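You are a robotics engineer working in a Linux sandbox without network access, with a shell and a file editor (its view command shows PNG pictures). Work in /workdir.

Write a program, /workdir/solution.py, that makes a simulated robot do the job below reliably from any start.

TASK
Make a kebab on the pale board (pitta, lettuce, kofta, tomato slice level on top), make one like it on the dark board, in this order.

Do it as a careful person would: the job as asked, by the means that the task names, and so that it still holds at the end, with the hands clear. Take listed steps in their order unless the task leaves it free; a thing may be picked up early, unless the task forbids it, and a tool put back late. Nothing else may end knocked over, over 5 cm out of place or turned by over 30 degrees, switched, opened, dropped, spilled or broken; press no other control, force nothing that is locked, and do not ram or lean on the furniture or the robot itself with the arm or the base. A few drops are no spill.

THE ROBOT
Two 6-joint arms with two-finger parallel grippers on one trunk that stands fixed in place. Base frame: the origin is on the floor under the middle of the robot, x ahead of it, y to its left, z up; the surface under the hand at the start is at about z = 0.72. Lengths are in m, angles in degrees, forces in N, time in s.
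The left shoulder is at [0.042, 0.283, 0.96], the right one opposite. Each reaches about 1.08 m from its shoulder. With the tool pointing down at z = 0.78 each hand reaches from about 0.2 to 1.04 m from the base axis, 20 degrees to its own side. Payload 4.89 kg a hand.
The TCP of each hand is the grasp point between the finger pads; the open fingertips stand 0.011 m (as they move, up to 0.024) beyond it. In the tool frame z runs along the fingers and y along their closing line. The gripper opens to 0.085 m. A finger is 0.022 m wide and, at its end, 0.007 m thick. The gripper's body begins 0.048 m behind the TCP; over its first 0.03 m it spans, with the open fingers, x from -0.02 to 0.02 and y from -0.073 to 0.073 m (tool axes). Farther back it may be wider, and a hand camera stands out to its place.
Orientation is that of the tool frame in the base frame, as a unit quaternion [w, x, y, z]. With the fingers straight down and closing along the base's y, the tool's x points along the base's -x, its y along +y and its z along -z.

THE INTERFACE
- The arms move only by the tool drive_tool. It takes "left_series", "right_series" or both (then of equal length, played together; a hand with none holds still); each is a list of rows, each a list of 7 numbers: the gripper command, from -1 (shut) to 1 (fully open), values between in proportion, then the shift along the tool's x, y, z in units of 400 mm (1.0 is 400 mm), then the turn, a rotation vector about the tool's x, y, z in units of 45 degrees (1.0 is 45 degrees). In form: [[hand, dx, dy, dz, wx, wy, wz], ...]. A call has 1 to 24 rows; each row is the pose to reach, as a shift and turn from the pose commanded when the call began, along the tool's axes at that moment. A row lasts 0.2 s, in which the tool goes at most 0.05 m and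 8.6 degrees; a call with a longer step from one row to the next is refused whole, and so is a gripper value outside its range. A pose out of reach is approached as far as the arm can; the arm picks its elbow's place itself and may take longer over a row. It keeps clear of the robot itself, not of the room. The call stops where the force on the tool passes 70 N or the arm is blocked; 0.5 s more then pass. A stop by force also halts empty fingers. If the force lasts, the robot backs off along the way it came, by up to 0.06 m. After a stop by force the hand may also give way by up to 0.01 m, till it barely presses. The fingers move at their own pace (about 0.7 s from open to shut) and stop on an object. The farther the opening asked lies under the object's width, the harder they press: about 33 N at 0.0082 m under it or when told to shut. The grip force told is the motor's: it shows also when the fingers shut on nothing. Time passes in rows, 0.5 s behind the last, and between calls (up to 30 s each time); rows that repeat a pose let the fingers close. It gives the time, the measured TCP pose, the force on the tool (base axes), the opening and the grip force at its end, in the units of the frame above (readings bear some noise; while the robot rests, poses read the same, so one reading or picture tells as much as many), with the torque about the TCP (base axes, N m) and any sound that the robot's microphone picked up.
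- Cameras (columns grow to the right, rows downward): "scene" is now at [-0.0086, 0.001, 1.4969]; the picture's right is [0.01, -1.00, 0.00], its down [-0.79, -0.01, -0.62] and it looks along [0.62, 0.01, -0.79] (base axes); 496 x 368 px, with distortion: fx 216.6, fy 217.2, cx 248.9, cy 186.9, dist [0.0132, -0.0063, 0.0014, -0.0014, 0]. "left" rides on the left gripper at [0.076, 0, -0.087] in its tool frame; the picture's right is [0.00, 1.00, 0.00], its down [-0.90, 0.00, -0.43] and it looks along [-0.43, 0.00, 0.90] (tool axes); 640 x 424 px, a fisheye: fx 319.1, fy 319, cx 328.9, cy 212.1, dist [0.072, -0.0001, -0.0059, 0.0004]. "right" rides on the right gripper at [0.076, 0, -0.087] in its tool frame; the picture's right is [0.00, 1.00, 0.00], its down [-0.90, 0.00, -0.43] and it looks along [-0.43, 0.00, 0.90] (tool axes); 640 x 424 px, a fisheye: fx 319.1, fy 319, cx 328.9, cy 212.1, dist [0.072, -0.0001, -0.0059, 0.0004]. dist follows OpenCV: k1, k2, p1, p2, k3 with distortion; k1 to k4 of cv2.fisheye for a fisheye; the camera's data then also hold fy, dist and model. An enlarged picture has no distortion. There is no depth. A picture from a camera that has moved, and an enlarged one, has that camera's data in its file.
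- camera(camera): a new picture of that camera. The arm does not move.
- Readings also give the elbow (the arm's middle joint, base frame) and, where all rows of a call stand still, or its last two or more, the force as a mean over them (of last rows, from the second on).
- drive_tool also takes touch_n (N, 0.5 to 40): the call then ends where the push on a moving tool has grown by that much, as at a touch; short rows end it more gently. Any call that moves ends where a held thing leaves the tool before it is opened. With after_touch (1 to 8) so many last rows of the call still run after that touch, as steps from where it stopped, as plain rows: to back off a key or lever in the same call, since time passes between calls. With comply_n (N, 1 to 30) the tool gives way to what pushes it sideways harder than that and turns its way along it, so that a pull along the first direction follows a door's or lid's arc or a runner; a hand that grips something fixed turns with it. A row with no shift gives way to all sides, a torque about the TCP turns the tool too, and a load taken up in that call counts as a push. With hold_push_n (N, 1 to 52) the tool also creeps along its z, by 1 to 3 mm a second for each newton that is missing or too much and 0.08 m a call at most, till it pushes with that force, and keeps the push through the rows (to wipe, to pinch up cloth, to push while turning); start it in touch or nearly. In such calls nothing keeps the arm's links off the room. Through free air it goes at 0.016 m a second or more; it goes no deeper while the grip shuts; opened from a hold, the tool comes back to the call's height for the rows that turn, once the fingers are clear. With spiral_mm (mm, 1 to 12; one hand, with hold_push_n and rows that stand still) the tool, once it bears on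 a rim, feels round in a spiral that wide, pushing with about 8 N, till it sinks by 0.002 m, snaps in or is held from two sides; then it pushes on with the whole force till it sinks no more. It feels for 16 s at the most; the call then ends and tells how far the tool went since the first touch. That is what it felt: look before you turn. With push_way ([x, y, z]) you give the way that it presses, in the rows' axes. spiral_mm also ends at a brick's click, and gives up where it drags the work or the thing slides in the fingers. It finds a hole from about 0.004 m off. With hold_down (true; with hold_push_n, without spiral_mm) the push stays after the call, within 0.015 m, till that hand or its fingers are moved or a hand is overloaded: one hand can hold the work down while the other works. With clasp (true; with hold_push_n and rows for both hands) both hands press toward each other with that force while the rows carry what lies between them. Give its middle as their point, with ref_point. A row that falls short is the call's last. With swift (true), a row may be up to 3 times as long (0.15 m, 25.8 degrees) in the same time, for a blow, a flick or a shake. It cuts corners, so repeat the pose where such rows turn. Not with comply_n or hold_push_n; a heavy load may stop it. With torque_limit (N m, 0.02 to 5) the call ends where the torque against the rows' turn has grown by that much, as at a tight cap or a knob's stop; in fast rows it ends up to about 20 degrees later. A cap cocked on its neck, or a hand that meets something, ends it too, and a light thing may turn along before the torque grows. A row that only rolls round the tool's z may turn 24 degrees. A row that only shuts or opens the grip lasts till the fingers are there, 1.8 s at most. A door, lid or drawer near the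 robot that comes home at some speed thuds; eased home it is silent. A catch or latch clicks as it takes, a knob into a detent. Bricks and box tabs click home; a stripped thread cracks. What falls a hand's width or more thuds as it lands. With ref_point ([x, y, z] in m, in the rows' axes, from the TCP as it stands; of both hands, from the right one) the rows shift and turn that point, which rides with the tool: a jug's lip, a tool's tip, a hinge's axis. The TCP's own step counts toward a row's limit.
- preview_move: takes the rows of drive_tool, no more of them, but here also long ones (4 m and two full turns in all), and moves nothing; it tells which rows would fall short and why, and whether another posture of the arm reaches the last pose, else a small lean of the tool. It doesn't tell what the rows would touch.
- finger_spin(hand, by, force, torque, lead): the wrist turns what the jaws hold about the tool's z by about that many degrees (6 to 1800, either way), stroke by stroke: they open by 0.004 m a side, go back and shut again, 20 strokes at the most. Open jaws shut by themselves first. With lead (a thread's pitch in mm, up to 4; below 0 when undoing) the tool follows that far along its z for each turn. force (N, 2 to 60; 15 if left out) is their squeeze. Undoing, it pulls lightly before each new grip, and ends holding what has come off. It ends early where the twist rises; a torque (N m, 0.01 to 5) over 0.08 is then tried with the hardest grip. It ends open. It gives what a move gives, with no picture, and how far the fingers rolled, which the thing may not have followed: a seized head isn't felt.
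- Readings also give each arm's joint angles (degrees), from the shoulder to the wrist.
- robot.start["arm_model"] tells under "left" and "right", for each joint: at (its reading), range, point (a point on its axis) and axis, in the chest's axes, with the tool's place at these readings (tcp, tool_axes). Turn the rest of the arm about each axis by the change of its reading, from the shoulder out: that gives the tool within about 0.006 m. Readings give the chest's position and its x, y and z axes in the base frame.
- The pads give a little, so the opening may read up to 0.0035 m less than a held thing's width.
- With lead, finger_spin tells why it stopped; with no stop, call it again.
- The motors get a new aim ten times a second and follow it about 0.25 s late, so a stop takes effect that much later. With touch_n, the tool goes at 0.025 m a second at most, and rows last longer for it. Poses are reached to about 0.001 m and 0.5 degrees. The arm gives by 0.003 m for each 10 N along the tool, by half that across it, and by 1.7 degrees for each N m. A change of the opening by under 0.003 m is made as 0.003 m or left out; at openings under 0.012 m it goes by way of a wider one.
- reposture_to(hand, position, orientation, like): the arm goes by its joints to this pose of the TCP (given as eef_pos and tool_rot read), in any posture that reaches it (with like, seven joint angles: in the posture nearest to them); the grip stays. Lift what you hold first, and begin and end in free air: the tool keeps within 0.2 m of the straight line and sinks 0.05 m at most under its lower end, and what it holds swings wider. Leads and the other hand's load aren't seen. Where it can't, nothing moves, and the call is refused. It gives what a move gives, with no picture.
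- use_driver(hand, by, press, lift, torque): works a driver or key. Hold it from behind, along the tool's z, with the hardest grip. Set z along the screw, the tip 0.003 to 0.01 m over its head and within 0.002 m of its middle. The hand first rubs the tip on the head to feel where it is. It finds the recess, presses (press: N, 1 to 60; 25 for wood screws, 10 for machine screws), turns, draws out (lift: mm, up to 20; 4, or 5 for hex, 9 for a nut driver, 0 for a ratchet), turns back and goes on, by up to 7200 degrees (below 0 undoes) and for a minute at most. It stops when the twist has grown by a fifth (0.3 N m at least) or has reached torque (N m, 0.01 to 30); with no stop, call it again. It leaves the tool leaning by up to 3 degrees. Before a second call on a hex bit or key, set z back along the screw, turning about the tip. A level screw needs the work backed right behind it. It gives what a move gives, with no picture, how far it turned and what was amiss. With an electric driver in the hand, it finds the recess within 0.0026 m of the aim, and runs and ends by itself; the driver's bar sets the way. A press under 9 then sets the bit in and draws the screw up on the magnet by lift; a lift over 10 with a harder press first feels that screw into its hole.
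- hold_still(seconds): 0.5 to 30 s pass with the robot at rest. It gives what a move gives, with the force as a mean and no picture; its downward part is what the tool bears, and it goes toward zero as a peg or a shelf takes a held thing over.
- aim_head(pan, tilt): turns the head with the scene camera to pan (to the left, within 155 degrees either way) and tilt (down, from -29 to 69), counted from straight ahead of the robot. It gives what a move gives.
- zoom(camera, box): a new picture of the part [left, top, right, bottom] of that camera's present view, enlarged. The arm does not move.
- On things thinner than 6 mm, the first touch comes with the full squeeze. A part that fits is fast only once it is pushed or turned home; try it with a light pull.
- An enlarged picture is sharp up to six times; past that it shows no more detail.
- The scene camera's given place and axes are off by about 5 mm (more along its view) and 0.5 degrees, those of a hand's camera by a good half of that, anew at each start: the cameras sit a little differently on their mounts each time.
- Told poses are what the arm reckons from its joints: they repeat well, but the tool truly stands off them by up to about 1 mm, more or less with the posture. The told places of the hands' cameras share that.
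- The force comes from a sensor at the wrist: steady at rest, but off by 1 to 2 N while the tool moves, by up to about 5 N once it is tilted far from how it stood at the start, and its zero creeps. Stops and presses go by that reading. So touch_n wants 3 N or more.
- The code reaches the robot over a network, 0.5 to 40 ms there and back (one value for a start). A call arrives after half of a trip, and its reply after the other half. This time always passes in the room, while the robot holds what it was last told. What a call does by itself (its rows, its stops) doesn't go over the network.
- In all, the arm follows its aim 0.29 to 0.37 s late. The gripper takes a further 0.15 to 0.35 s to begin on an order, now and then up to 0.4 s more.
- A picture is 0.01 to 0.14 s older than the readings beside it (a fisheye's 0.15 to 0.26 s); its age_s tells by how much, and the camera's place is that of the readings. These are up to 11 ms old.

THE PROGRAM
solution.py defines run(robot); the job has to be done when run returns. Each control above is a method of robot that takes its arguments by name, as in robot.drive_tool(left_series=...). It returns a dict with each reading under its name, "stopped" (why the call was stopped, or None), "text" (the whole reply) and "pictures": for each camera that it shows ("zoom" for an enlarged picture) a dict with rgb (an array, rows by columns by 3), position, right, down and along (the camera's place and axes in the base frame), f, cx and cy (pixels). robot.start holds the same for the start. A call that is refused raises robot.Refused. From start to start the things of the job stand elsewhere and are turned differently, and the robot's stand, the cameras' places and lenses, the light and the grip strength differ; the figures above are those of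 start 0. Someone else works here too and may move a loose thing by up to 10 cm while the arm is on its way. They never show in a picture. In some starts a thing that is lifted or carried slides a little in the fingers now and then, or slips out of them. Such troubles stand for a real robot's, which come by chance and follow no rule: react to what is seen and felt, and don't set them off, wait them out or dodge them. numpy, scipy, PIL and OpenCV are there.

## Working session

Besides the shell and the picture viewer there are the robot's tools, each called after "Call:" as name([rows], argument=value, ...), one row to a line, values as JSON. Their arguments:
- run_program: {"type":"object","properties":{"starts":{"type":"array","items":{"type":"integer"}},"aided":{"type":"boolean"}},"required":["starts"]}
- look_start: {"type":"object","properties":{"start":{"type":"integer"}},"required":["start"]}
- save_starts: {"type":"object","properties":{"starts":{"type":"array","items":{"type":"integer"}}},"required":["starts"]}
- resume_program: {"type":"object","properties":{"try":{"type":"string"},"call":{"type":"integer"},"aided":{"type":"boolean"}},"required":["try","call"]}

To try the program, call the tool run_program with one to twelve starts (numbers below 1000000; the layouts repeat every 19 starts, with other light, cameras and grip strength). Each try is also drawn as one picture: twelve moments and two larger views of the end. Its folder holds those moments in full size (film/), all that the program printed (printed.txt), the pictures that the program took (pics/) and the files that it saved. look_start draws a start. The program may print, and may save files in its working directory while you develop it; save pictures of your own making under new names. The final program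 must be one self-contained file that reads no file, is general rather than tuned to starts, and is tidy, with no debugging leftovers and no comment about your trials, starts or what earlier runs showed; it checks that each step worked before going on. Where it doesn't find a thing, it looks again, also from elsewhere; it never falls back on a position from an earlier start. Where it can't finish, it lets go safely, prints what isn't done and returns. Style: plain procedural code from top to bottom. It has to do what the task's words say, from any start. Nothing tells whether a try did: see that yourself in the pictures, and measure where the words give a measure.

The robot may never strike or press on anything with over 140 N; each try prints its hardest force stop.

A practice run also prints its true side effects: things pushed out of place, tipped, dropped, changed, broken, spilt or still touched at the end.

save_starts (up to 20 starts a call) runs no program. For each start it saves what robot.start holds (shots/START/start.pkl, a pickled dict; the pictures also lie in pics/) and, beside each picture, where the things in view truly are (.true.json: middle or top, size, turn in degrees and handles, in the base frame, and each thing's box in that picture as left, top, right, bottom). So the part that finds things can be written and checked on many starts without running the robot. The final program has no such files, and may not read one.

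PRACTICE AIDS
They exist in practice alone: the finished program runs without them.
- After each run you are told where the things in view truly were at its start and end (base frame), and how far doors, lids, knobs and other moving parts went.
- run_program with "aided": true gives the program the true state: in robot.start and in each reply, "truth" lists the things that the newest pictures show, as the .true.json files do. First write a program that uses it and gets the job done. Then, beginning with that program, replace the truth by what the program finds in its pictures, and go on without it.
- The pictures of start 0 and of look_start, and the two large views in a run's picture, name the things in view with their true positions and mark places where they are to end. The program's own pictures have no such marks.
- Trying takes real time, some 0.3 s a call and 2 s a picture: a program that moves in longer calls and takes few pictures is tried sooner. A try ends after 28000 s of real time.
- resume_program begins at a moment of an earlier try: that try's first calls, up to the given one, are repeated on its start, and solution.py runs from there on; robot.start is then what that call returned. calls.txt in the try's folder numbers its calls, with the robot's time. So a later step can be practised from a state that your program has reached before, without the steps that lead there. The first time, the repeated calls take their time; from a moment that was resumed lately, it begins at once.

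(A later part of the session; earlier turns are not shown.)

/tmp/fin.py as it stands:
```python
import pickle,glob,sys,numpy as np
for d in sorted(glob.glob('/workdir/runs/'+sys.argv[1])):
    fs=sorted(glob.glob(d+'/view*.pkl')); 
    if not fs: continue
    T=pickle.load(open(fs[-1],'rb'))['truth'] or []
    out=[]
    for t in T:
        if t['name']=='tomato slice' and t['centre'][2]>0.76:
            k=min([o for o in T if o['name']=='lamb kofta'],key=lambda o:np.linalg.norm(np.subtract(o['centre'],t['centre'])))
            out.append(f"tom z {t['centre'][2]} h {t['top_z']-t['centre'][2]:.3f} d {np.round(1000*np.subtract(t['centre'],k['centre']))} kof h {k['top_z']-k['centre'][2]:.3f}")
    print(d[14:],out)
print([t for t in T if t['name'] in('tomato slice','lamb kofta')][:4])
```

View /tmp/a.png

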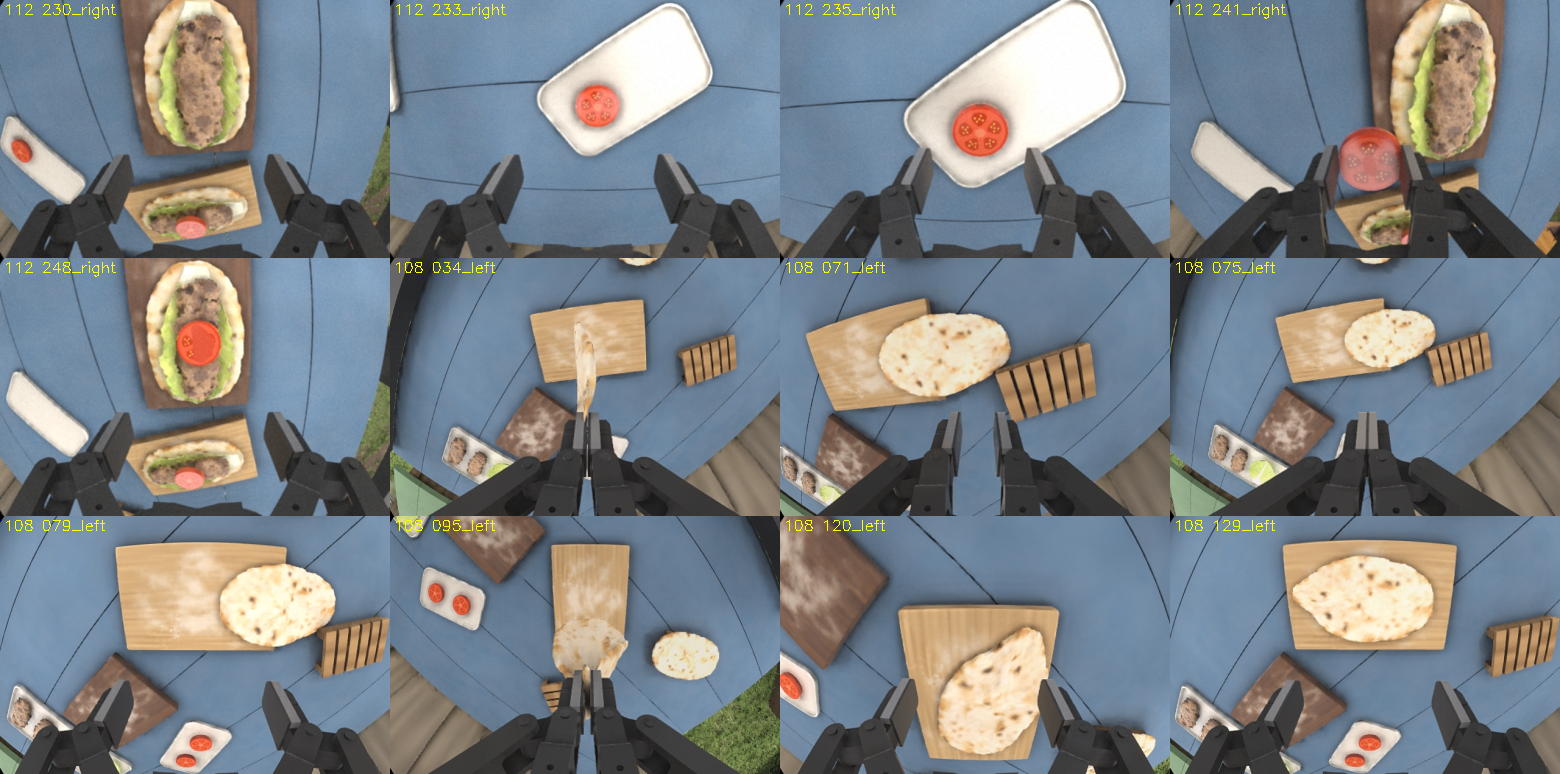

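```bash
cd /workdir; wc -l solution.py; cmp solution.py dev/v10/solution.py; ls dev/v10; ls runs | tail -15; cat dev/fin.py; cat dev/vp.py
```

```text
1136 solution.py
p1_head.py
p2_see.py
p3_move.py
p4_task.py
095_start26
096_start85
097_start26
098_start102
098_start103
098_start104
098_start105
098_start106
098_start107
098_start108
098_start109
098_start110
098_start111
098_start112
098_start113
import glob,sys,cv2,numpy as np
# the last two hand pictures of each try (one of each kebab)
ims=[]
for d in sorted(glob.glob('/workdir/runs/'+sys.argv[1]),key=lambda d:int(d.split('start')[-1])):
    fs=[f for f in sorted(glob.glob(d+'/pics/*.png')+glob.glob(d+'/pics/*.jpg'))]
    for f in fs[-2:]:
        im=cv2.imread(f)[0:300,170:490]; im=cv2.resize(im,(256,240),interpolation=cv2.INTER_AREA)
        cv2.putText(im,d.split('start')[-1]+' '+f.split('/')[-1][:-4],(3,14),0,.5,(0,255,255),1); ims.append(im)
while len(ims)%6: ims.append(ims[0]*0)
cv2.imwrite('/tmp/a.png',np.vstack([np.hstack(ims[i:i+6]) for i in range(0,len(ims),6)]))
import cv2,sys,glob,numpy as np
cols=int(sys.argv[1]); W=1560//cols; ims=[]
for n in sys.argv[2:]:
    if not n.isdigit(): d=n; continue
    f=min(glob.glob(f'/workdir/runs/{d}/pics/*.png'),key=lambda f:abs(int(f.split('/')[-1][:3])-int(n)-0.1))
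    im=cv2.resize(cv2.imread(f),(W,W*424//640),interpolation=cv2.INTER_AREA); cv2.putText(im,d[9:]+' '+f.split('/')[-1][:-4],(3,14),0,.5,(0,255,255),1); ims.append(im)
while len(ims)%cols: ims.append(ims[0]*0)
cv2.imwrite('/tmp/a.png',np.vstack([np.hstack(ims[i:i+cols]) for i in range(0,len(ims),cols)]))cmp: dev/v10/solution.py: No such file or directory
```

```bash
cd /workdir; sed -n 1,420p solution.py
```

```text
"""Makes a kebab on the pale board, then one like it on the dark board.

A hand's pose is an array [x, y, z, yaw, lean, opening]: the point midway between the fingertips,
the turn about the vertical and the lean about the tool's x axis in degrees, and the opening.
A thing is a dict of its kind, its middle "xy", its "yaw" and the height "z" on which it rests.
A stack is a list of things: a board and the layers on it. The stock holds the ingredients that are still to be used.
"cell" is a dict of the robot and of all that is known about it and about the table.
"""
from functools import lru_cache
from itertools import product

import cv2
import numpy as np
from scipy.ndimage import binary_dilation, binary_erosion, map_coordinates
from scipy.spatial.transform import Rotation

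BOARDS = ("pale board", "dark board")
LAYERS = ("pitta", "lettuce", "kofta", "tomato")
ATTEMPTS = 12
LEAST_FIT = 0.33
FLAT_PITTA_AREA = 0.0105

# Heights in the base frame.
TABLE_Z = 0.72
TRAY_Z = TABLE_Z + 0.004
TRIVET_Z = TABLE_Z + 0.028
CARRY_Z = TABLE_Z + 0.10
HANG_Z = TABLE_Z + 0.27

PARKED = {"left": (0.45, 0.56, 1.0), "right": (0.45, -0.56, 1.0)}
TABLE_MIDDLE = np.array([0.65, -0.03])
FULL_OPENING = 0.085
REACH = 0.92  # from an arm's upright axis, with the tool pointing down

# For each kind: half length, half width and squareness of its outline, the height of that
# outline over what it rests on, and by how much it raises the next layer.
SIZES = {
    "pale board": (0.105, 0.070, 30, 0.018, 0.018),
    "dark board": (0.105, 0.070, 30, 0.018, 0.018),
    "pitta": (0.0845, 0.0545, 2.1, 0.004, 0.007),
    "lettuce": (0.080, 0.042, 2, 0.011, 0.0045),
    "kofta": (0.067, 0.023, 4, 0.010, 0.018),
    "tomato": (0.0225, 0.0225, 2, 0.006, 0.008),
}
# Half of a leaf's green blade, from the notch of its white stalk to its tip.
BLADE = [(-0.030, 0.002), (-0.058, 0.018), (-0.050, 0.024), (-0.040, 0.029), (-0.020, 0.036), (0.0, 0.041),
         (0.020, 0.042), (0.040, 0.040), (0.060, 0.029), (0.070, 0.018), (0.079, 0.002)]

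# The grips on each filling: the place along it, the turn of the hand, its width there and a drawback.
GRIPS = {
    "lettuce": [(-0.006, 0, 0.078, 0), (-0.018, 0, 0.075, 0.3), (0.02, 0, 0.08, 0.5), (-0.038, 0, 0.063, 1.2),
                (0.058, 0, 0.07, 1.4)],
    "kofta": [(0, 0, 0.042, 0), (0.02, 0, 0.042, 0.4), (-0.02, 0, 0.042, 0.4)],
    "tomato": [(0, turn, 0.045, abs(turn) / 300) for turn in (0, 30, -30, 60, -60, 90)],
}
# For each filling: how far under its width the first light squeeze goes, how much deeper each further one,
# and the fingertips' height over its underside.
SQUEEZES = {"lettuce": (0.0038, 0.0018, 0.001), "kofta": (0.012, 0.003, 0.004), "tomato": (0.0057, 0.0017, 0.0015)}
FILLING_FORCE, PITTA_FORCE = 2.2, 3.0
# The openings that pinch a pitta's rim, and the force over which the dough is apt to stick to a pad.
LIGHT_PINCHES, FIRM_PINCHES, STICKING_FORCE = (0.0052, 0.0044), (0.00298, 0.0022), 13
# How far in from its rim a pitta is scooped up or gathered; each lean for scooping with the room that it needs.
SCOOP_DEPTH, GATHER_DEPTH = 0.018, 0.025
SCOOPS = ((60, 0.15), (52, 0.15), (44, 0.03))
# The way of the fingers that lay a pitta, in shares of its free length back from its far end and up from the board,
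# and the share of their last lean. Hanging dough stretches, and tucks under unless it meets the board on a slant.
DRAPE = [(-0.2, 1.6, 0.1), (-0.2, 1.45, 0.1), (0.05, 1.2, 0.15), (0.28, 1.04, 0.25), (0.5, 0.88, 0.4),
         (0.71, 0.71, 0.55), (0.87, 0.5, 0.7), (0.97, 0.26, 0.85), (1.0, 0.0, 1.0)]
# How far each layer may lie from the middle of the one below, along it and across it.
TOLERANCE = {"pitta": (0.02, 0.016), "lettuce": (0.02, 0.012), "kofta": (0.02, 0.012), "tomato": (0.02, 0.007)}

# Colours relative to the table's, so that light and colour cast drop out:
# mean and spread of log(red / green), log(blue / green) and log(green).
TABLE_RGB = (100.0, 128.0, 158.0)
COLOURS = [
    ("table", (0.00, 0.00, -0.15), (0.06, 0.06, 0.50)),
    ("china", (0.235, -0.235, 0.45), (0.025, 0.028, 0.30)),
    ("china", (0.23, -0.34, 0.18), (0.022, 0.055, 0.14)),
    ("trivet", (0.50, -0.60, -0.15), (0.05, 0.07, 0.20)),
    ("pale board", (0.38, -0.46, 0.27), (0.03, 0.05, 0.13)),
    ("dark board", (0.42, -0.33, -0.20), (0.04, 0.03, 0.22)),
    ("dark board", (0.33, -0.28, 0.12), (0.03, 0.025, 0.15)),
    ("pitta", (0.31, -0.36, 0.56), (0.05, 0.06, 0.12)),
    ("pitta", (0.24, -0.31, 0.56), (0.035, 0.035, 0.08)),
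    ("lettuce", (0.17, -0.72, 0.50), (0.05, 0.10, 0.30)),
    ("kofta", (0.43, -0.42, 0.00), (0.035, 0.04, 0.16)),
    ("tomato", (0.90, -0.48, -0.15), (0.17, 0.18, 0.35)),
]


# ---------------------------------------------------------------- geometry

def heading(yaw):
    """The level unit vector at this angle."""
    return np.array([np.cos(np.radians(yaw)), np.sin(np.radians(yaw))])


def wrap(angle, period=360):
    return (angle + period / 2) % period - period / 2


def distance(a, b):
    return float(np.linalg.norm(np.subtract(a, b)))


def radius_of(kind, angle):
    """The distance from a kind's middle to its outline, at an angle to its length."""
    length, width, squareness = SIZES[kind][:3]
    return 1 / np.linalg.norm(heading(angle).T / (length, width), ord=squareness, axis=-1)


def outline(kind):
    """The outline of a kind as a polygon, with its length along x."""
    if kind == "lettuce":
        return np.array(BLADE + [(x, -y) for x, y in reversed(BLADE)])
    angles = np.arange(0, 360, 2)
    return (radius_of(kind, angles) * heading(angles)).T


def offset_from(thing, xy):
    """Points along and across a thing, counted from its middle."""
    return (xy - thing["xy"]) @ np.array([heading(thing["yaw"]), heading(thing["yaw"] + 90)]).T


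def point_on(thing, along, across):
    return thing["xy"] + along * heading(thing["yaw"]) + across * heading(thing["yaw"] + 90)


def carried(thing, before, after):
    """A thing as it lies once what carries it has gone from one place and yaw to another."""
    return dict(thing, xy=point_on(after, *offset_from(before, thing["xy"])),
                yaw=thing["yaw"] + after["yaw"] - before["yaw"], z=thing["z"] + after["z"] - before["z"])


def place_of(pose):
    return {"xy": pose[:2], "z": pose[2], "yaw": pose[3]}


def covers(thing, xy, margin=0.0):
    length, width, squareness = SIZES[thing["kind"]][:3]
    return np.linalg.norm(offset_from(thing, xy) / (length + margin, width + margin), ord=squareness, axis=-1) < 1


def top_of(thing):
    return thing["z"] + SIZES[thing["kind"]][4]


def next_layer(stack):
    """What is to go on a stack next; None once it is a kebab."""
    return (*LAYERS, None)[len(stack) - 1]


def finger_reach(opening):
    """How far the fingertips stand beyond the TCP; they swing forward as they shut."""
    return np.interp(opening, (0, 0.015, 0.03, 0.045, 0.06, 0.07, 0.085),
                     (0.024, 0.024, 0.0234, 0.0216, 0.0188, 0.0162, 0.011))


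def upright(xy, z, yaw, opening):
    return np.array([xy[0], xy[1], z, yaw, 0.0, opening])


def leaning(xy, z, azimuth, lean, opening):
    """The pose that points along an azimuth with the inner edge of its lower fingertip at a place."""
    forward, up = opening / 2 * heading(abs(lean))
    return np.array([*(xy + forward * heading(azimuth)), z + up, wrap(azimuth - 90 * np.sign(lean)), lean, opening])


def tool_frame(pose):
    """The TCP's position and rotation matrix for a pose."""
    axes = Rotation.from_euler("ZX", pose[3:5], degrees=True).as_matrix() @ np.diag([-1.0, 1.0, -1.0])
    return pose[:3] - finger_reach(pose[5]) * axes[:, 2], axes


def read_frame(reading, hand):
    """The TCP's position and rotation matrix in a reading."""
    quaternion = np.roll(reading[hand + "_tool_rot"], -1)
    return np.array(reading[hand + "_eef_pos"]), Rotation.from_quat(quaternion).as_matrix()


# ---------------------------------------------------------------- seeing

def project(picture, points):
    """The pixels (column, row) at which points of the base frame appear."""
    rays = np.asarray(points) - picture["position"]
    x, y, z = rays @ picture["right"], rays @ picture["down"], rays @ picture["along"]
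    dist = picture.get("dist")
    if picture.get("model") == "fisheye":
        radius = np.hypot(x, y) + 1e-9
        angle = np.arctan2(radius, z)
        scale = angle * np.polyval([*dist[::-1], 1], angle ** 2) / radius
    else:
        scale = 1 / np.maximum(z, 1e-3)
        if dist is not None:
            scale = scale * np.polyval([dist[1], dist[0], 1], (x * x + y * y) * scale ** 2)
    return np.stack([picture["cx"] + picture["f"] * x * scale,
                     picture["cy"] + picture.get("fy", picture["f"]) * y * scale], axis=-1)


def level_grid(middle, half, pitch, z):
    """Points of a level square; rows run along y, columns along x."""
    steps = np.arange(-round(half / pitch), round(half / pitch) + 1) * pitch
    x, y = np.meshgrid(middle[0] + steps, middle[1] + steps)
    return np.stack([x, y, np.full_like(x, z)], axis=-1)


def sample(picture, image, points):
    """The values of an image, laid over the picture, at a 2-D array of points; 0 outside."""
    pixels = project(picture, points).astype(np.float32)
    return cv2.remap(image, pixels[..., 0], pixels[..., 1], cv2.INTER_LINEAR)


def table_colour(picture):
    """The colour in which a camera sees the blue table."""
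    rgb = sample(picture, picture["rgb"], level_grid(TABLE_MIDDLE, 0.4, 0.01, TABLE_Z)).reshape(-1, 3).astype(float)
    blue = rgb[(rgb[:, 2] > 1.15 * rgb[:, 0]) & (rgb[:, 2] > rgb[:, 1])]
    if len(blue) == 0:
        return np.array(TABLE_RGB)
    return np.median(blue[blue[:, 2] > 0.6 * np.percentile(blue[:, 2], 95)], axis=0)


def mount_error(reading, hand):
    """How far a hand's camera sits off its told place (tool axes), from the fingers' light flanks."""
    picture = reading["pictures"][hand]
    position, axes = read_frame(reading, hand)
    grey = cv2.GaussianBlur(picture["rgb"].mean(axis=2), (0, 0), 1.0)
    inner, outer, root = reading[hand + "_width"] / 2 + 0.002, reading[hand + "_width"] / 2 + 0.007, -0.0265
    marks = []
    for side in (-1, 1):
        for light in (-1, 1):
            inset = 0.0007 * light
            marks += [(0.011, side * y, z, light) for y in (inner + inset, outer - inset)
                      for z in np.linspace(-0.024, 0, 9)]
            marks += [(0.011, side * y, root + inset, light) for y in np.linspace(inner + 0.001, outer - 0.001, 6)]
    marks = np.array(marks)
    best = np.zeros(3)
    for span, count in ((0.011, 27), (0.001, 11)):
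        steps = np.linspace(-span, span, count)
        shifts = best + np.stack(np.meshgrid(steps, steps, steps), axis=-1).reshape(-1, 3)
        pixels = project(picture, position + (marks[:, :3] - shifts[:, None]) @ axes.T)
        contrast = map_coordinates(grey, [pixels[..., 1], pixels[..., 0]], order=1) @ marks[:, 3]
        best = shifts[contrast.argmax()]
    return best


def gripper_mask(picture, reading, hand):
    """1 where a hand's camera sees past its own gripper, else 0."""
    position, axes = read_frame(reading, hand)
    half = reading[hand + "_width"] / 2
    tip = finger_reach(2 * half)
    mask = np.ones(picture["rgb"].shape[:2], np.uint8)
    for side in (-1, 1):
        sections = [(0.011, half, half + 0.008, tip), (0.011, half, half + 0.012, tip - 0.036),
                    (0.016, half - 0.004, half + 0.021, tip - 0.046), (0.020, 0.005, half + 0.03, -0.058)]
        for pair in zip(sections, sections[1:]):
            corners = [(x, side * y, z) for depth, near, far, z in pair for x in (-depth, depth) for y in (near, far)]
            pixels = project(picture, position + np.array(corners) @ axes.T)
            cv2.fillConvexPoly(mask, cv2.convexHull(pixels.round().astype(np.int32)), 0)
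    return cv2.erode(mask, np.ones((5, 5), np.uint8))


def colour_features(rgb, table_rgb):
    red, green, blue = np.moveaxis(np.log(np.clip(rgb, 1, 255) / table_rgb).astype(np.float32), -1, 0)
    return red - green, blue - green, green


def classify(picture, mask=1):
    """Adds to a picture an image for each colour: +1 where it is, -1 where it is not, 0 where hidden."""
    table_rgb = table_colour(picture)
    features = colour_features(cv2.GaussianBlur(picture["rgb"].astype(np.float32), (0, 0), 1.0), table_rgb)
    weights = {}
    for name, (red, blue, level), spreads in COLOURS:
        means = colour_features(table_rgb * np.exp([level + red, level, level + blue]), table_rgb)
        misfit = sum(((value - mean) / spread) ** 2 for value, mean, spread in zip(features, means, spreads))
        weights[name] = weights.get(name, 0) + (1 + misfit / 6) ** -5
    total = sum(weights.values()) + 1e-4
    weights["kofta"] += 0.5 * weights["dark board"] + 0.3 * weights["pale board"]  # its shade and its shine
    bleached = cv2.GaussianBlur(weights["pitta"] / total, (0, 0), 10) * (picture["rgb"][..., 0] > 247)
    weights["pitta"] += np.clip(5 * bleached, 0.3, 1) * weights["china"]
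    return dict(picture, evidence={name: ((2 * weight / total - 1) * mask).astype(np.float32)
                                   for name, weight in weights.items()})


@lru_cache(maxsize=None)
def template(kind, pitch):
    """Weights that add up to +1/2 on a band inside a kind's outline and to -1/2 on one outside."""
    half = int((np.linalg.norm(outline(kind), axis=1).max() + 0.012) / pitch)
    fine = np.zeros((8 * half + 4, 8 * half + 4), np.uint8)
    cv2.fillPoly(fine, [np.round((outline(kind) * 4 / pitch + 4 * half + 1.5) * 16).astype(np.int32)], 1, shift=4)
    depth = (cv2.distanceTransform(fine, cv2.DIST_L2, 5) - cv2.distanceTransform(1 - fine, cv2.DIST_L2, 5)) * pitch / 4
    inside, outside = (depth > 0) & (depth < 0.014), (depth < 0) & (depth > -0.008)
    weights = (inside / inside.sum() - outside / outside.sum()).astype(np.float32)
    return 8 * cv2.resize(weights, None, fx=0.25, fy=0.25, interpolation=cv2.INTER_AREA)


def match(view, kind, z, middle, reach, pitch, yaws, but):
    """For each place within reach of a middle: the place, how well the kind fits there and at which yaw."""
    weights = template(kind, pitch)
    half = weights.shape[0] // 2
    grid = level_grid(middle, (round(reach / pitch) + half) * pitch, pitch, z + SIZES[kind][3])
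    evidence = sample(view, view["evidence"][kind], grid)
    for other in but:
        evidence[covers(other, grid[..., :2], 0.006)] = -1
    fits = np.array([cv2.matchTemplate(
        evidence, cv2.warpAffine(weights, cv2.getRotationMatrix2D((half, half), -float(yaw), 1), weights.shape),
        cv2.TM_CCORR) for yaw in yaws])
    return grid[half:-half, half:-half, :2].reshape(-1, 2), fits.max(axis=0).ravel(), yaws[fits.argmax(axis=0).ravel()]


def fit_of(view, thing):
    """How well a view shows a thing at about its noted place."""
    yaws = thing["yaw"] + np.arange(-6.0, 7.0, 3)
    return match(view, thing["kind"], thing["z"], thing["xy"], 0.009, 0.003, yaws, ())[1].max()


def locate(view, kind, z, near, reach, but=()):
    """The thing of this kind near a place, other than the things "but"; None if none is seen."""
    yaws = np.arange(0, {"tomato": 1, "lettuce": 360}.get(kind, 180), 6.0)
    places, fits, yaws = match(view, kind, z, near, reach, 0.003, yaws, but)
    best = np.argmax(fits - 0.25 * np.linalg.norm(places - near, axis=1) / max(reach, 0.12))
    places, fits, yaws = match(view, kind, z, places[best], 0.006, 0.001, yaws[best] + np.arange(-6.0, 7.0), but)
    best = fits.argmax()
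    if fits[best] < LEAST_FIT:
        return None
    return {"kind": kind, "xy": places[best], "yaw": yaws[best], "z": z, "fit": float(fits[best])}


def find_bread(view, z, near, reach, but=()):
    """The patch of pitta nearest to a place, whatever its shape, with the corners of its rim; or None.

    Its browned spots tell it from china.
    """
    grid = level_grid(near, reach + 0.1, 0.002, z)
    evidence = cv2.GaussianBlur(sample(view, view["evidence"]["pitta"], grid), (0, 0), 1.0)
    browned = sample(view, view["evidence"]["pale board"], grid) > -0.6
    for other in but:
        evidence[covers(other, grid[..., :2], 0.012)] = -1
    bread = cv2.morphologyEx((evidence > 0.05).astype(np.uint8), cv2.MORPH_CLOSE, np.ones((3, 3), np.uint8))
    bread = cv2.morphologyEx(bread, cv2.MORPH_OPEN, cv2.getStructuringElement(cv2.MORPH_ELLIPSE, (7, 7)))
    patches = []
    for contour in cv2.findContours(bread, cv2.RETR_EXTERNAL, cv2.CHAIN_APPROX_NONE)[0]:
        hull = cv2.convexHull(contour)
        inside = cv2.fillConvexPoly(np.zeros_like(bread), hull, 1) > 0
        points, area = grid[inside][:, :2], inside.sum() * 0.002 ** 2
        if not 0.0045 < area < 0.025 or distance(points.mean(axis=0), near) > reach:
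            continue
        if evidence[inside].mean() > 0.25 and browned[binary_erosion(inside, iterations=2)].mean() > 0.026:
            x, y = np.linalg.eigh(np.cov(points.T))[1][:, 1]
            corners = cv2.approxPolyDP(hull, 1.5, True)[:, 0]
            patches.append({"kind": "pitta", "xy": points.mean(axis=0), "yaw": np.degrees(np.arctan2(y, x)), "z": z,
                            "rim": grid[corners[:, 1], corners[:, 0], :2], "area": area})
    return min(patches, key=lambda patch: distance(patch["xy"], near), default=None)


def clutter(view, thing):
    """A function that tells which share of some points near a thing is not on bare table or bare china."""
    grid = level_grid(thing["xy"], 0.135, 0.001, thing["z"] + 0.004)
    table, china = (sample(view, view["evidence"][name], grid) > 0 for name in ("table", "china"))
    taken = ~(table | (china & ~binary_dilation(table, iterations=6)))
    return lambda xy: map_coordinates(taken.astype(float), ((xy - grid[0, 0, :2]) / 0.001).T[::-1], order=1).mean()


def free_way(thing):
    """The level unit vector along which a short shift leaves the most room around a thing."""
    taken, rim = clutter(thing["view"], thing), outline(thing["kind"])
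    rings = np.concatenate([rim + rim * gap / np.linalg.norm(rim, axis=1, keepdims=True) for gap in (0.005, 0.012)])
    around = point_on(thing, rings[:, :1], rings[:, 1:])
    return min(heading(np.arange(0, 360, 30)).T,
               key=lambda way: taken((around + 0.025 * way)[~covers(thing, around + 0.025 * way, 0.003)]))


def inward(thing, yaw):
    """The level unit vector, across a yaw, toward the side of a thing on which less of the table shows."""
    view, side = thing["view"], heading(yaw + 90)
    beside = [level_grid(thing["xy"] + 0.07 * sign * side, 0.014, 0.002, thing["z"]) for sign in (1, -1)]
    ahead, behind = (sample(view, view["evidence"]["table"], points).mean() for points in beside)
    return side if ahead < behind else -side


def rim_is_free(view, rim, azimuth, z, room):
    """Whether a point is on a pitta's own rim, with only bare table to be seen where a hand comes in toward it."""
    def strip(name, near, far, half=0.013):
        out, across = np.meshgrid(np.linspace(near, far, 25), np.linspace(-half, half, 13))
        xy = rim - out[..., None] * heading(azimuth) + across[..., None] * heading(azimuth + 90)
        return sample(view, view["evidence"][name], np.dstack([xy, np.full_like(out, z)]))

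    way, beside = strip("table", 0.006, room), strip("table", 0.003, 0.02, 0.02)
    bare = np.sum(way < 0) < 0.04 * np.sum(way > 0) and np.sum(beside < 0) < 0.16 * np.sum(beside > 0)
    return bare and np.mean(strip("trivet", -0.008, 0.004) > 0) < 0.12


def bread_on_fingers(view, pose):
    """Whether a pitta shows, if only edge on, right under the fingertips of an upright hand."""
    across, down = np.meshgrid(np.linspace(-0.012, 0.012, 49), np.linspace(0.006, 0.035, 30))
    xy = pose[:2] + across[..., None] * heading(pose[3] + 90)
    bread = sample(view, view["evidence"]["pitta"], np.dstack([xy, pose[2] - down]))
    return np.mean(bread.max(axis=1) > 0) > 0.3


def measure_rim(views, middle, azimuth):
    """The distance from a pitta's middle back along an azimuth to its rim, and the rim's height.

    The rim's height is the one at which two views agree on that distance.
    """
    heights = np.arange(TABLE_Z - 0.01, TABLE_Z + 0.05, 0.001)
    out, z = np.meshgrid(np.arange(0.03, 0.125, 0.0005), heights)
    radii = []
    for view in views:
        table = 0
        for across in np.linspace(-0.008, 0.008, 5):
            xy = middle - out[..., None] * heading(azimuth) + across * heading(azimuth + 90)
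            table = table + sample(view, view["evidence"]["table"], np.dstack([xy, z]))
        radii.append(out[0, np.cumsum(table, axis=1).argmin(axis=1)])
    best = np.abs(radii[0] - radii[1]).argmin()
    return radii[0][best], heights[best]


# ---------------------------------------------------------------- moving

def adopt_reading(cell, hand):
```

```bash
cd /workdir; sed -n 420,800p solution.py
```

```text
def adopt_reading(cell, hand):
    """Takes the measured pose of a hand as the one that it is told to hold."""
    position, axes = cell["frame"][hand] = read_frame(cell["reading"], hand)
    opening = cell["pose"][hand][5]
    yaw = np.degrees(np.arctan2(-axes[1, 0], -axes[0, 0]))
    lean = np.degrees(np.arctan2(axes[:2, 2] @ heading(yaw + 90), -axes[2, 2]))
    cell["pose"][hand] = np.array([*(position + finger_reach(opening) * axes[:, 2]), yaw, lean, opening])


def rows_to(cell, hand, poses):
    position, axes = cell["frame"][hand]
    rows = []
    for pose in poses:
        new_position, new_axes = tool_frame(pose)
        rows.append([2 * pose[5] / FULL_OPENING - 1, *(axes.T @ (new_position - position) / 0.4),
                     *(Rotation.from_matrix(axes.T @ new_axes).as_rotvec(degrees=True) / 45)])
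    return {hand + "_series": np.array(rows).tolist()}


def drive(cell, hand, waypoints, step=0.045, **options):
    """Moves a hand through poses in straight lines. False if it was stopped or fell short."""
    poses = [cell["pose"][hand]]
    for goal in waypoints:
        stride = min(step, 0.045 - abs(finger_reach(goal[5]) - finger_reach(poses[-1][5])))
        count = max(1, distance(goal[:3], poses[-1][:3]) / stride, distance(goal[3:5], poses[-1][3:5]) / 7.5)
        line = np.linspace(poses[-1], goal, int(np.ceil(count)) + 1)[1:]
        line[:, 5] = goal[5]
        poses.extend(line)
    for first in range(1, len(poses), 22):
        part = poses[max(first - 1, 1):first + 22]
        reading = cell["reading"] = cell["robot"].drive_tool(**rows_to(cell, hand, part), **options)
        cell["pose"][hand], cell["frame"][hand] = part[-1], tool_frame(part[-1])
        (position, axes), (told_position, told_axes) = read_frame(reading, hand), cell["frame"][hand]
        short, askew = distance(position, told_position), distance(axes, told_axes)
        if reading["stopped"] or short > 0.003 or askew > 0.04:
            adopt_reading(cell, hand)
        if reading["stopped"] or short > 0.015 or askew > 0.15:
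            return False
    return True


def raised(pose, by):
    return pose + (0, 0, by, 0, 0, 0)


def opened(pose, opening):
    return np.append(pose[:5], opening)


def travel(cell, hand, goal, clear_z=CARRY_Z):
    """Moves a hand to a pose, keeping at least at clear_z between the two places."""
    pose = cell["pose"][hand]
    waypoints = []
    if distance(pose[:2], goal[:2]) > 0.02 or distance(pose[3:5], goal[3:5]) > 20:
        waypoints = [raised(end, clear_z - end[2]) for end in (pose, goal) if end[2] < clear_z - 0.005]
    return drive(cell, hand, waypoints + [goal])


def set_opening(cell, hand, opening, **options):
    """Moves the fingers alone. Gives the grip force."""
    row = [2 * float(opening) / FULL_OPENING - 1, 0, 0, 0, 0, 0, 0]
    reading = cell["reading"] = cell["robot"].drive_tool(**{hand + "_series": [row]}, **options)
    position, axes = cell["frame"][hand]
    cell["pose"][hand] = np.array([*(position + finger_reach(opening) * axes[:, 2]), *cell["pose"][hand][3:5], opening])
    if reading["stopped"] or options:
        adopt_reading(cell, hand)
    return reading[hand + "_grip_force"]


def squeeze(cell, hand, openings, free, least, most=np.inf):
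    """Closes the fingers to each of these openings in turn, from a free one, until the grip force is in a range."""
    for opening in openings:
        if least <= set_opening(cell, hand, opening) <= most:
            return True
        set_opening(cell, hand, free)
    return False


def press_on(cell, hand, xy, yaw, opening):
    """Lowers the fingertips from above the table's things until they press lightly on something."""
    over = upright(xy, TABLE_Z + 0.055, yaw, opening)
    return travel(cell, hand, over) and not drive(cell, hand, [raised(over, -0.06)], step=0.003, touch_n=3)


def in_reach(cell, hand, poses):
    """Whether a hand could go through these poses in turn."""
    path = [cell["pose"][hand]]
    for goal in poses:
        path.extend(np.linspace(path[-1], goal, int(abs(goal[3] - path[-1][3]) / 120) + 2)[1:])
    try:
        return "would fall short" not in cell["robot"].preview_move(**rows_to(cell, hand, path[1:]))["text"]
    except cell["robot"].Refused:
        return False


def within_reach(cell, hand, xy, z):
    """The place nearest to this one that an upright hand easily reaches at a height."""
    out = xy - cell["axis"][hand]
    return cell["axis"][hand] + out * min(1, (REACH - 0.01 - 0.25 * (z - TABLE_Z)) / np.linalg.norm(out))


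def park(cell, hand):
    """Takes an empty hand up and to its own side, out of the way and out of the view."""
    goal = np.array([*PARKED[hand], 0, 0, FULL_OPENING])
    if distance(cell["pose"][hand][:3], goal[:3]) > 0.05:
        travel(cell, hand, goal)


def other_hand(hand):
    return "left" if hand == "right" else "right"


def holds(cell, hand):
    return cell["reading"][hand + "_grip_force"] > 0.55


def put_down(cell, hand):
    """Lowers whatever a hand still holds until it touches, and lets go."""
    if holds(cell, hand):
        pose = cell["pose"][hand]
        drive(cell, hand, [raised(pose, TABLE_Z + 0.004 - pose[2])], step=0.005, touch_n=3)
        set_opening(cell, hand, min(pose[5] + 0.025, FULL_OPENING))
        drive(cell, hand, [raised(cell["pose"][hand], 0.05)])


def wrist_yaw(cell, hand, yaw):
    """This yaw or its opposite: the one inside the wrist's range that is nearest to the present one."""
    yaws = wrap(yaw, 180) + np.array([-180, 0, 180])
    return min(yaws[np.abs(yaws) <= 105], key=lambda each: abs(each - cell["pose"][hand][3]))


def viewing_yaw(cell, hand, thing):
    """The yaw at which the fingers close across a filling, and along a pitta or a board."""
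    return wrist_yaw(cell, hand, thing["yaw"] + (0 if thing["kind"] in GRIPS else 90))


def choose_hand(cell, thing, target):
    """The hand that best reaches both a thing and where it is to go, with the other one parked."""
    stretch = {hand: max(distance(cell["axis"][hand], each["xy"]) for each in (thing, target)) for hand in PARKED}
    hand = "left" if thing["kind"] == "pitta" else "right"
    if stretch[hand] > REACH - 0.07:
        hand = min(stretch, key=stretch.get)
    park(cell, other_hand(hand))
    return hand


# ---------------------------------------------------------------- finding things

def look(cell, hand):
    """A classified picture from a hand's camera."""
    reading = cell["reading"]
    picture = dict(cell["robot"].camera(camera=hand)["pictures"][hand])
    picture["position"] = picture["position"] + read_frame(reading, hand)[1] @ cell["mount"][hand]
    return classify(picture, gripper_mask(picture, reading, hand))


def look_from(cell, hand, xy, z, yaw, opening=FULL_OPENING):
    """A classified picture with the fingertips at a place, or as near to it as the arm easily reaches."""
    travel(cell, hand, upright(within_reach(cell, hand, xy, z), z, yaw, opening))
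    return look(cell, hand)


def overview(cell):
    """A classified, enlarged picture of the table from the head, with both hands parked."""
    for hand in PARKED:
        park(cell, hand)
    whole = cell["robot"].camera(camera="scene")["pictures"]["scene"]
    corners = project(whole, [(*(TABLE_MIDDLE + (x, y)), TABLE_Z) for x in (-0.36, 0.36) for y in (-0.6, 0.6)])
    box = np.clip([corners.min(axis=0), corners.max(axis=0)], 0, whole["rgb"].shape[1::-1]).astype(int)
    return classify(cell["robot"].zoom(camera="scene", box=box.ravel().tolist())["pictures"]["zoom"])


def floor_heights(kind):
    """The heights at which a kind may rest when it is not on a board."""
    return {"pitta": (TRIVET_Z, TABLE_Z), **dict.fromkeys(BOARDS, (TABLE_Z,))}.get(kind, (TRAY_Z,))


def stack_height(cell, kind, xy):
    """The top of the board, or of the layers on it, that a thing here would rest on; None if there is none."""
    tops = [top_of(layer) for stack in cell["stacks"].values() for layer in stack
            if kind in LAYERS and layer["kind"] != kind and covers(layer, xy)]
    return max(tops, default=None)


def settle(cell, view, kind, near, reach, but):
    """The outline of this kind that fits best near a place, at the height of whatever it lies on; or None."""
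    expected = stack_height(cell, kind, near)
    heights = floor_heights(kind) + (() if expected is None else (expected,))
    found = [thing for thing in (locate(view, kind, z, near, reach, but) for z in heights) if thing]
    if not found:
        return None
    thing = max(found, key=lambda each: each["fit"] - distance(each["xy"], near) * 0.25 / max(reach, 0.12))
    z = stack_height(cell, kind, thing["xy"])
    if z is None and thing["z"] not in floor_heights(kind):
        z = floor_heights(kind)[-1]
    return thing if z in (None, thing["z"]) else locate(view, kind, z, thing["xy"], 0.03, but)


def spot(cell, view, kind, near, reach):
    """A thing of this kind in a view that is neither in the stock nor on a stack, or None.

    A pitta that does not lie flat is given with its "rim".
    """
    but = [*cell["stock"].get(kind, ()),
           *(layer for stack in cell["stacks"].values() for layer in stack[1:] if layer["kind"] == kind)]
    thing = settle(cell, view, kind, near, reach, but)
    if kind != "pitta" or thing and thing["fit"] > 0.56:
        return thing
    bread = find_bread(view, TABLE_Z + 0.02, near, reach, but)
    flat = bread and settle(cell, view, kind, bread["xy"], 0.04, but)
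    if flat is None or flat["fit"] < 0.45:
        return bread
    scale = (view["position"][2] - flat["z"] - SIZES[kind][3]) / (view["position"][2] - bread["z"])
    return flat if bread["area"] * scale ** 2 > FLAT_PITTA_AREA else bread


def search(cell, kind):
    """Looks all over the table for one of a kind that is not in the stock: from the head, then with each hand."""
    thing = spot(cell, overview(cell), kind, TABLE_MIDDLE, 0.6)
    for hand, side in (("left", 1), ("right", -1)):
        for x, y in ((0.42, 0.3), (0.72, 0.3), (0.72, 0.0), (0.42, 0.0)):
            if thing is None:
                park(cell, other_hand(hand))
                place = np.array([x, side * y])
                thing = spot(cell, look_from(cell, hand, place, TABLE_Z + 0.25, 0), kind, place, 0.3)
    return thing


def survey(cell):
    """Notes roughly where the ingredients and the boards are."""
    view = overview(cell)
    for kind in LAYERS:
        cell["stock"][kind] = []
        for _ in BOARDS:
            thing = locate(view, kind, floor_heights(kind)[0], TABLE_MIDDLE, 0.6, cell["stock"][kind])
            if thing:
                cell["stock"][kind].append(thing)
    for kind in BOARDS:
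        board = locate(view, kind, TABLE_Z, TABLE_MIDDLE, 0.6) or search(cell, kind)
        cell["stacks"][kind] = [board] if board else []


def inspect(cell, hand, thing):
    """Looks at a thing from above. Gives it as it really lies, with the view; None if it is nowhere near."""
    kind = thing["kind"]
    near, far = 0.10 if kind in GRIPS else 0.14, 0.24
    height = near
    for _ in range(5):
        yaw = viewing_yaw(cell, hand, thing)
        view = look_from(cell, hand, thing["xy"] + 0.03 * heading(yaw), thing["z"] + height, yaw)
        seen = spot(cell, view, kind, thing["xy"], 0.12 if height == near else 0.2)
        if seen and height == near and distance(seen["xy"], thing["xy"]) < 0.035:
            return dict(seen, view=view)
        if not seen and height == far:
            break
        thing, height = (seen, near) if seen else (thing, far)
    return None


def follow_stack(cell, view, stack):
    """Finds the top of a stack again, and notes it if the stack has been moved.

    False if the top is not seen, or has gone elsewhere without its board.
    """
    top = stack[-1]
    but = [layer for other in cell["stacks"].values() for layer in other
           if other is not stack and layer["kind"] == top["kind"]]
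    seen = locate(view, top["kind"], top["z"], top["xy"], 0.15, but)
    if seen is None:
        return False
    shift, turn = distance(seen["xy"], top["xy"]), wrap(seen["yaw"] - top["yaw"], 180)
    moved = [carried(layer, top, dict(seen, yaw=top["yaw"] + turn)) for layer in stack]
    if len(stack) > 1 and shift > 0.025 and fit_of(view, stack[0]) > fit_of(view, moved[0]):
        return False
    if len(stack) == 1 or shift > 0.008 or abs(turn) > 8:
        stack[:] = moved
    return True


def doubt_top(cell, stack):
    """Counts the top layer of a stack as stock again, so that it is looked at, and laid anew if need be."""
    top = stack.pop()
    cell["stock"][top["kind"]].insert(0, top)


# ---------------------------------------------------------------- the pitta

def drape_path(board, grip, lean, end):
    """Poses that lay a hanging pitta along a board, far end first, with the hand toward one end of the board."""
    azimuth = board["yaw"] + end + grip["slant"]
    far = board["xy"] + (grip["radius"] - 0.009) * heading(azimuth)
    length = 2 * grip["radius"] - 0.004 - grip["depth"]
    return [np.array([*(far - back * length * heading(azimuth)), top_of(board) + 0.006 + up * length,
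                      wrap(azimuth + grip["turn"]), share * lean, grip["opening"]]) for back, up, share in DRAPE]


def kebab_behind(cell, xy, azimuth):
    """Whether the gripper's body, leaning back from a place, would stand over a kebab."""
    body = xy - np.outer(np.linspace(0.06, 0.17, 12), heading(azimuth))
    return any(covers(layer, body, 0.03).any() for stack in cell["stacks"].values() for layer in stack[2:])


def plan_drape(cell, hand, board, grip, first=()):
    """The lean and the board's end from which the hand, after the poses "first", can lay the pitta; or None."""
    for lean in np.sign(grip["lean"]) * np.array([40, 26, 14]) if grip["lean"] else [0]:
        for end in sorted((0, 180), key=lambda each: abs(drape_path(board, grip, lean, each)[0][3])):
            path, azimuth = drape_path(board, grip, lean, end), board["yaw"] + end + grip["slant"]
            if abs(path[0][3]) > 150 or abs(lean) > 30 and kebab_behind(cell, path[-1][:2], azimuth):
                continue
            if in_reach(cell, hand, [*first, path[0], path[-1], path[-1] - (*(0.04 * heading(azimuth)), 0, 0, 0, 0)]):
                return lean, end
    return None


def find_overhang(cell, hand, pitta, board):
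    """A grip on a part of the pitta's rim that stands free over the table, near one of its ends; or None."""
    for axis in sorted((pitta["yaw"], pitta["yaw"] + 180), key=lambda each: heading(each)[1]):
        yaw = viewing_yaw(cell, hand, pitta)
        view = look_from(cell, hand, pitta["xy"] - 0.115 * heading(axis) + 0.03 * heading(yaw), CARRY_Z, yaw)
        seen = locate(view, "pitta", pitta["z"], pitta["xy"], 0.03)
        if seen is None or distance(seen["xy"], pitta["xy"]) > 0.02:
            return None
        for slant, (lean, room) in product((0, -8, 8, -16, 16, -24, 24, -32, 32), SCOOPS):
            azimuth = axis + slant
            radius, z = measure_rim((pitta["view"], view), pitta["xy"], azimuth)
            rim = pitta["xy"] - radius * heading(azimuth)
            if not TABLE_Z + 0.011 < z < TRIVET_Z + 0.012 or abs(radius - radius_of("pitta", slant)) > 0.009:
                continue
            if not rim_is_free(view, rim, azimuth, z, room) or kebab_behind(cell, rim, azimuth):
                continue
            side = np.sign(wrap(azimuth))
            grip = {"rim": rim, "z": z, "azimuth": azimuth, "slant": slant, "radius": radius, "depth": SCOOP_DEPTH,
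                    "turn": -90 * side, "lean": side * lean, "opening": 0.003}
            outside = scoop_path(grip)[0]
            if plan_drape(cell, hand, board, grip, [raised(outside, CARRY_Z - outside[2]), outside]):
                return grip
    return None


def scoop_path(grip):
    """Poses that slide the lower finger under the free rim and bring it up as the fingers close."""
    azimuth, lean = grip["azimuth"], grip["lean"]
    outside, under, inside = (grip["rim"] + (grip["depth"] - back) * heading(azimuth) for back in (0.028, 0.003, 0))
    low = max(grip["z"] - 0.016, TABLE_Z + 0.009)
    return [leaning(outside, low, azimuth, lean, 0.046), leaning(under, low, azimuth, lean, 0.046),
            leaning(under, low + 0.009, azimuth, lean, 0.028),
            opened(leaning(inside, TRIVET_Z + 0.004, azimuth, lean, 0), 0.014)]


def scoop_pitta(cell, hand, grip):
    """Takes the free rim by its two faces. Backs out if nothing, or something thicker than a pitta, is gripped."""
    outside, under, *closing = scoop_path(grip)
    if not travel(cell, hand, raised(outside, 0.04)):
        return False
    if drive(cell, hand, [outside, under], step=0.005, touch_n=4):
        for pose in closing:
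            drive(cell, hand, [pose])
        gripped = (squeeze(cell, hand, LIGHT_PINCHES, 0.014, PITTA_FORCE, STICKING_FORCE)
                   or squeeze(cell, hand, FIRM_PINCHES, 0.014, PITTA_FORCE))
        if gripped and cell["reading"][hand + "_width"] < 0.0065:
            return True
        set_opening(cell, hand, 0.02)
    drive(cell, hand, [raised(outside, 0.007), raised(outside, 0.05)], step=0.02)
    return False


def choose_gather(cell, hand, pitta, board, failed):
    """A grip across an end of a flat pitta, or away from the fold of a folded one, unlike those that have failed."""
    if "rim" in pitta:
        sides = np.roll(pitta["rim"], -1, axis=0) - pitta["rim"]
        fold = np.linalg.norm(sides, axis=1).argmax()
        turns = (0, -35, 35, -70, 70, 180)
        away = np.degrees(np.arctan2(*sides[fold][::-1])) + 90
        away += 180 * (heading(away) @ (pitta["xy"] - pitta["rim"][fold]) < 0)
        ends = [(pitta["rim"][np.argmax(pitta["rim"] @ heading(away + turn))], away + turn + 180, abs(turn) / 150)
                for turn in turns]
    else:
        ends = [(pitta["xy"] - SIZES["pitta"][0] * heading(axis), axis, 0)
                for axis in (pitta["yaw"], pitta["yaw"] + 180)]
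    ends.sort(key=lambda end: end[2] + sum(np.exp(-distance(end[0], other) / 0.03) for other in failed))
    for rim, azimuth, _ in ends:
```

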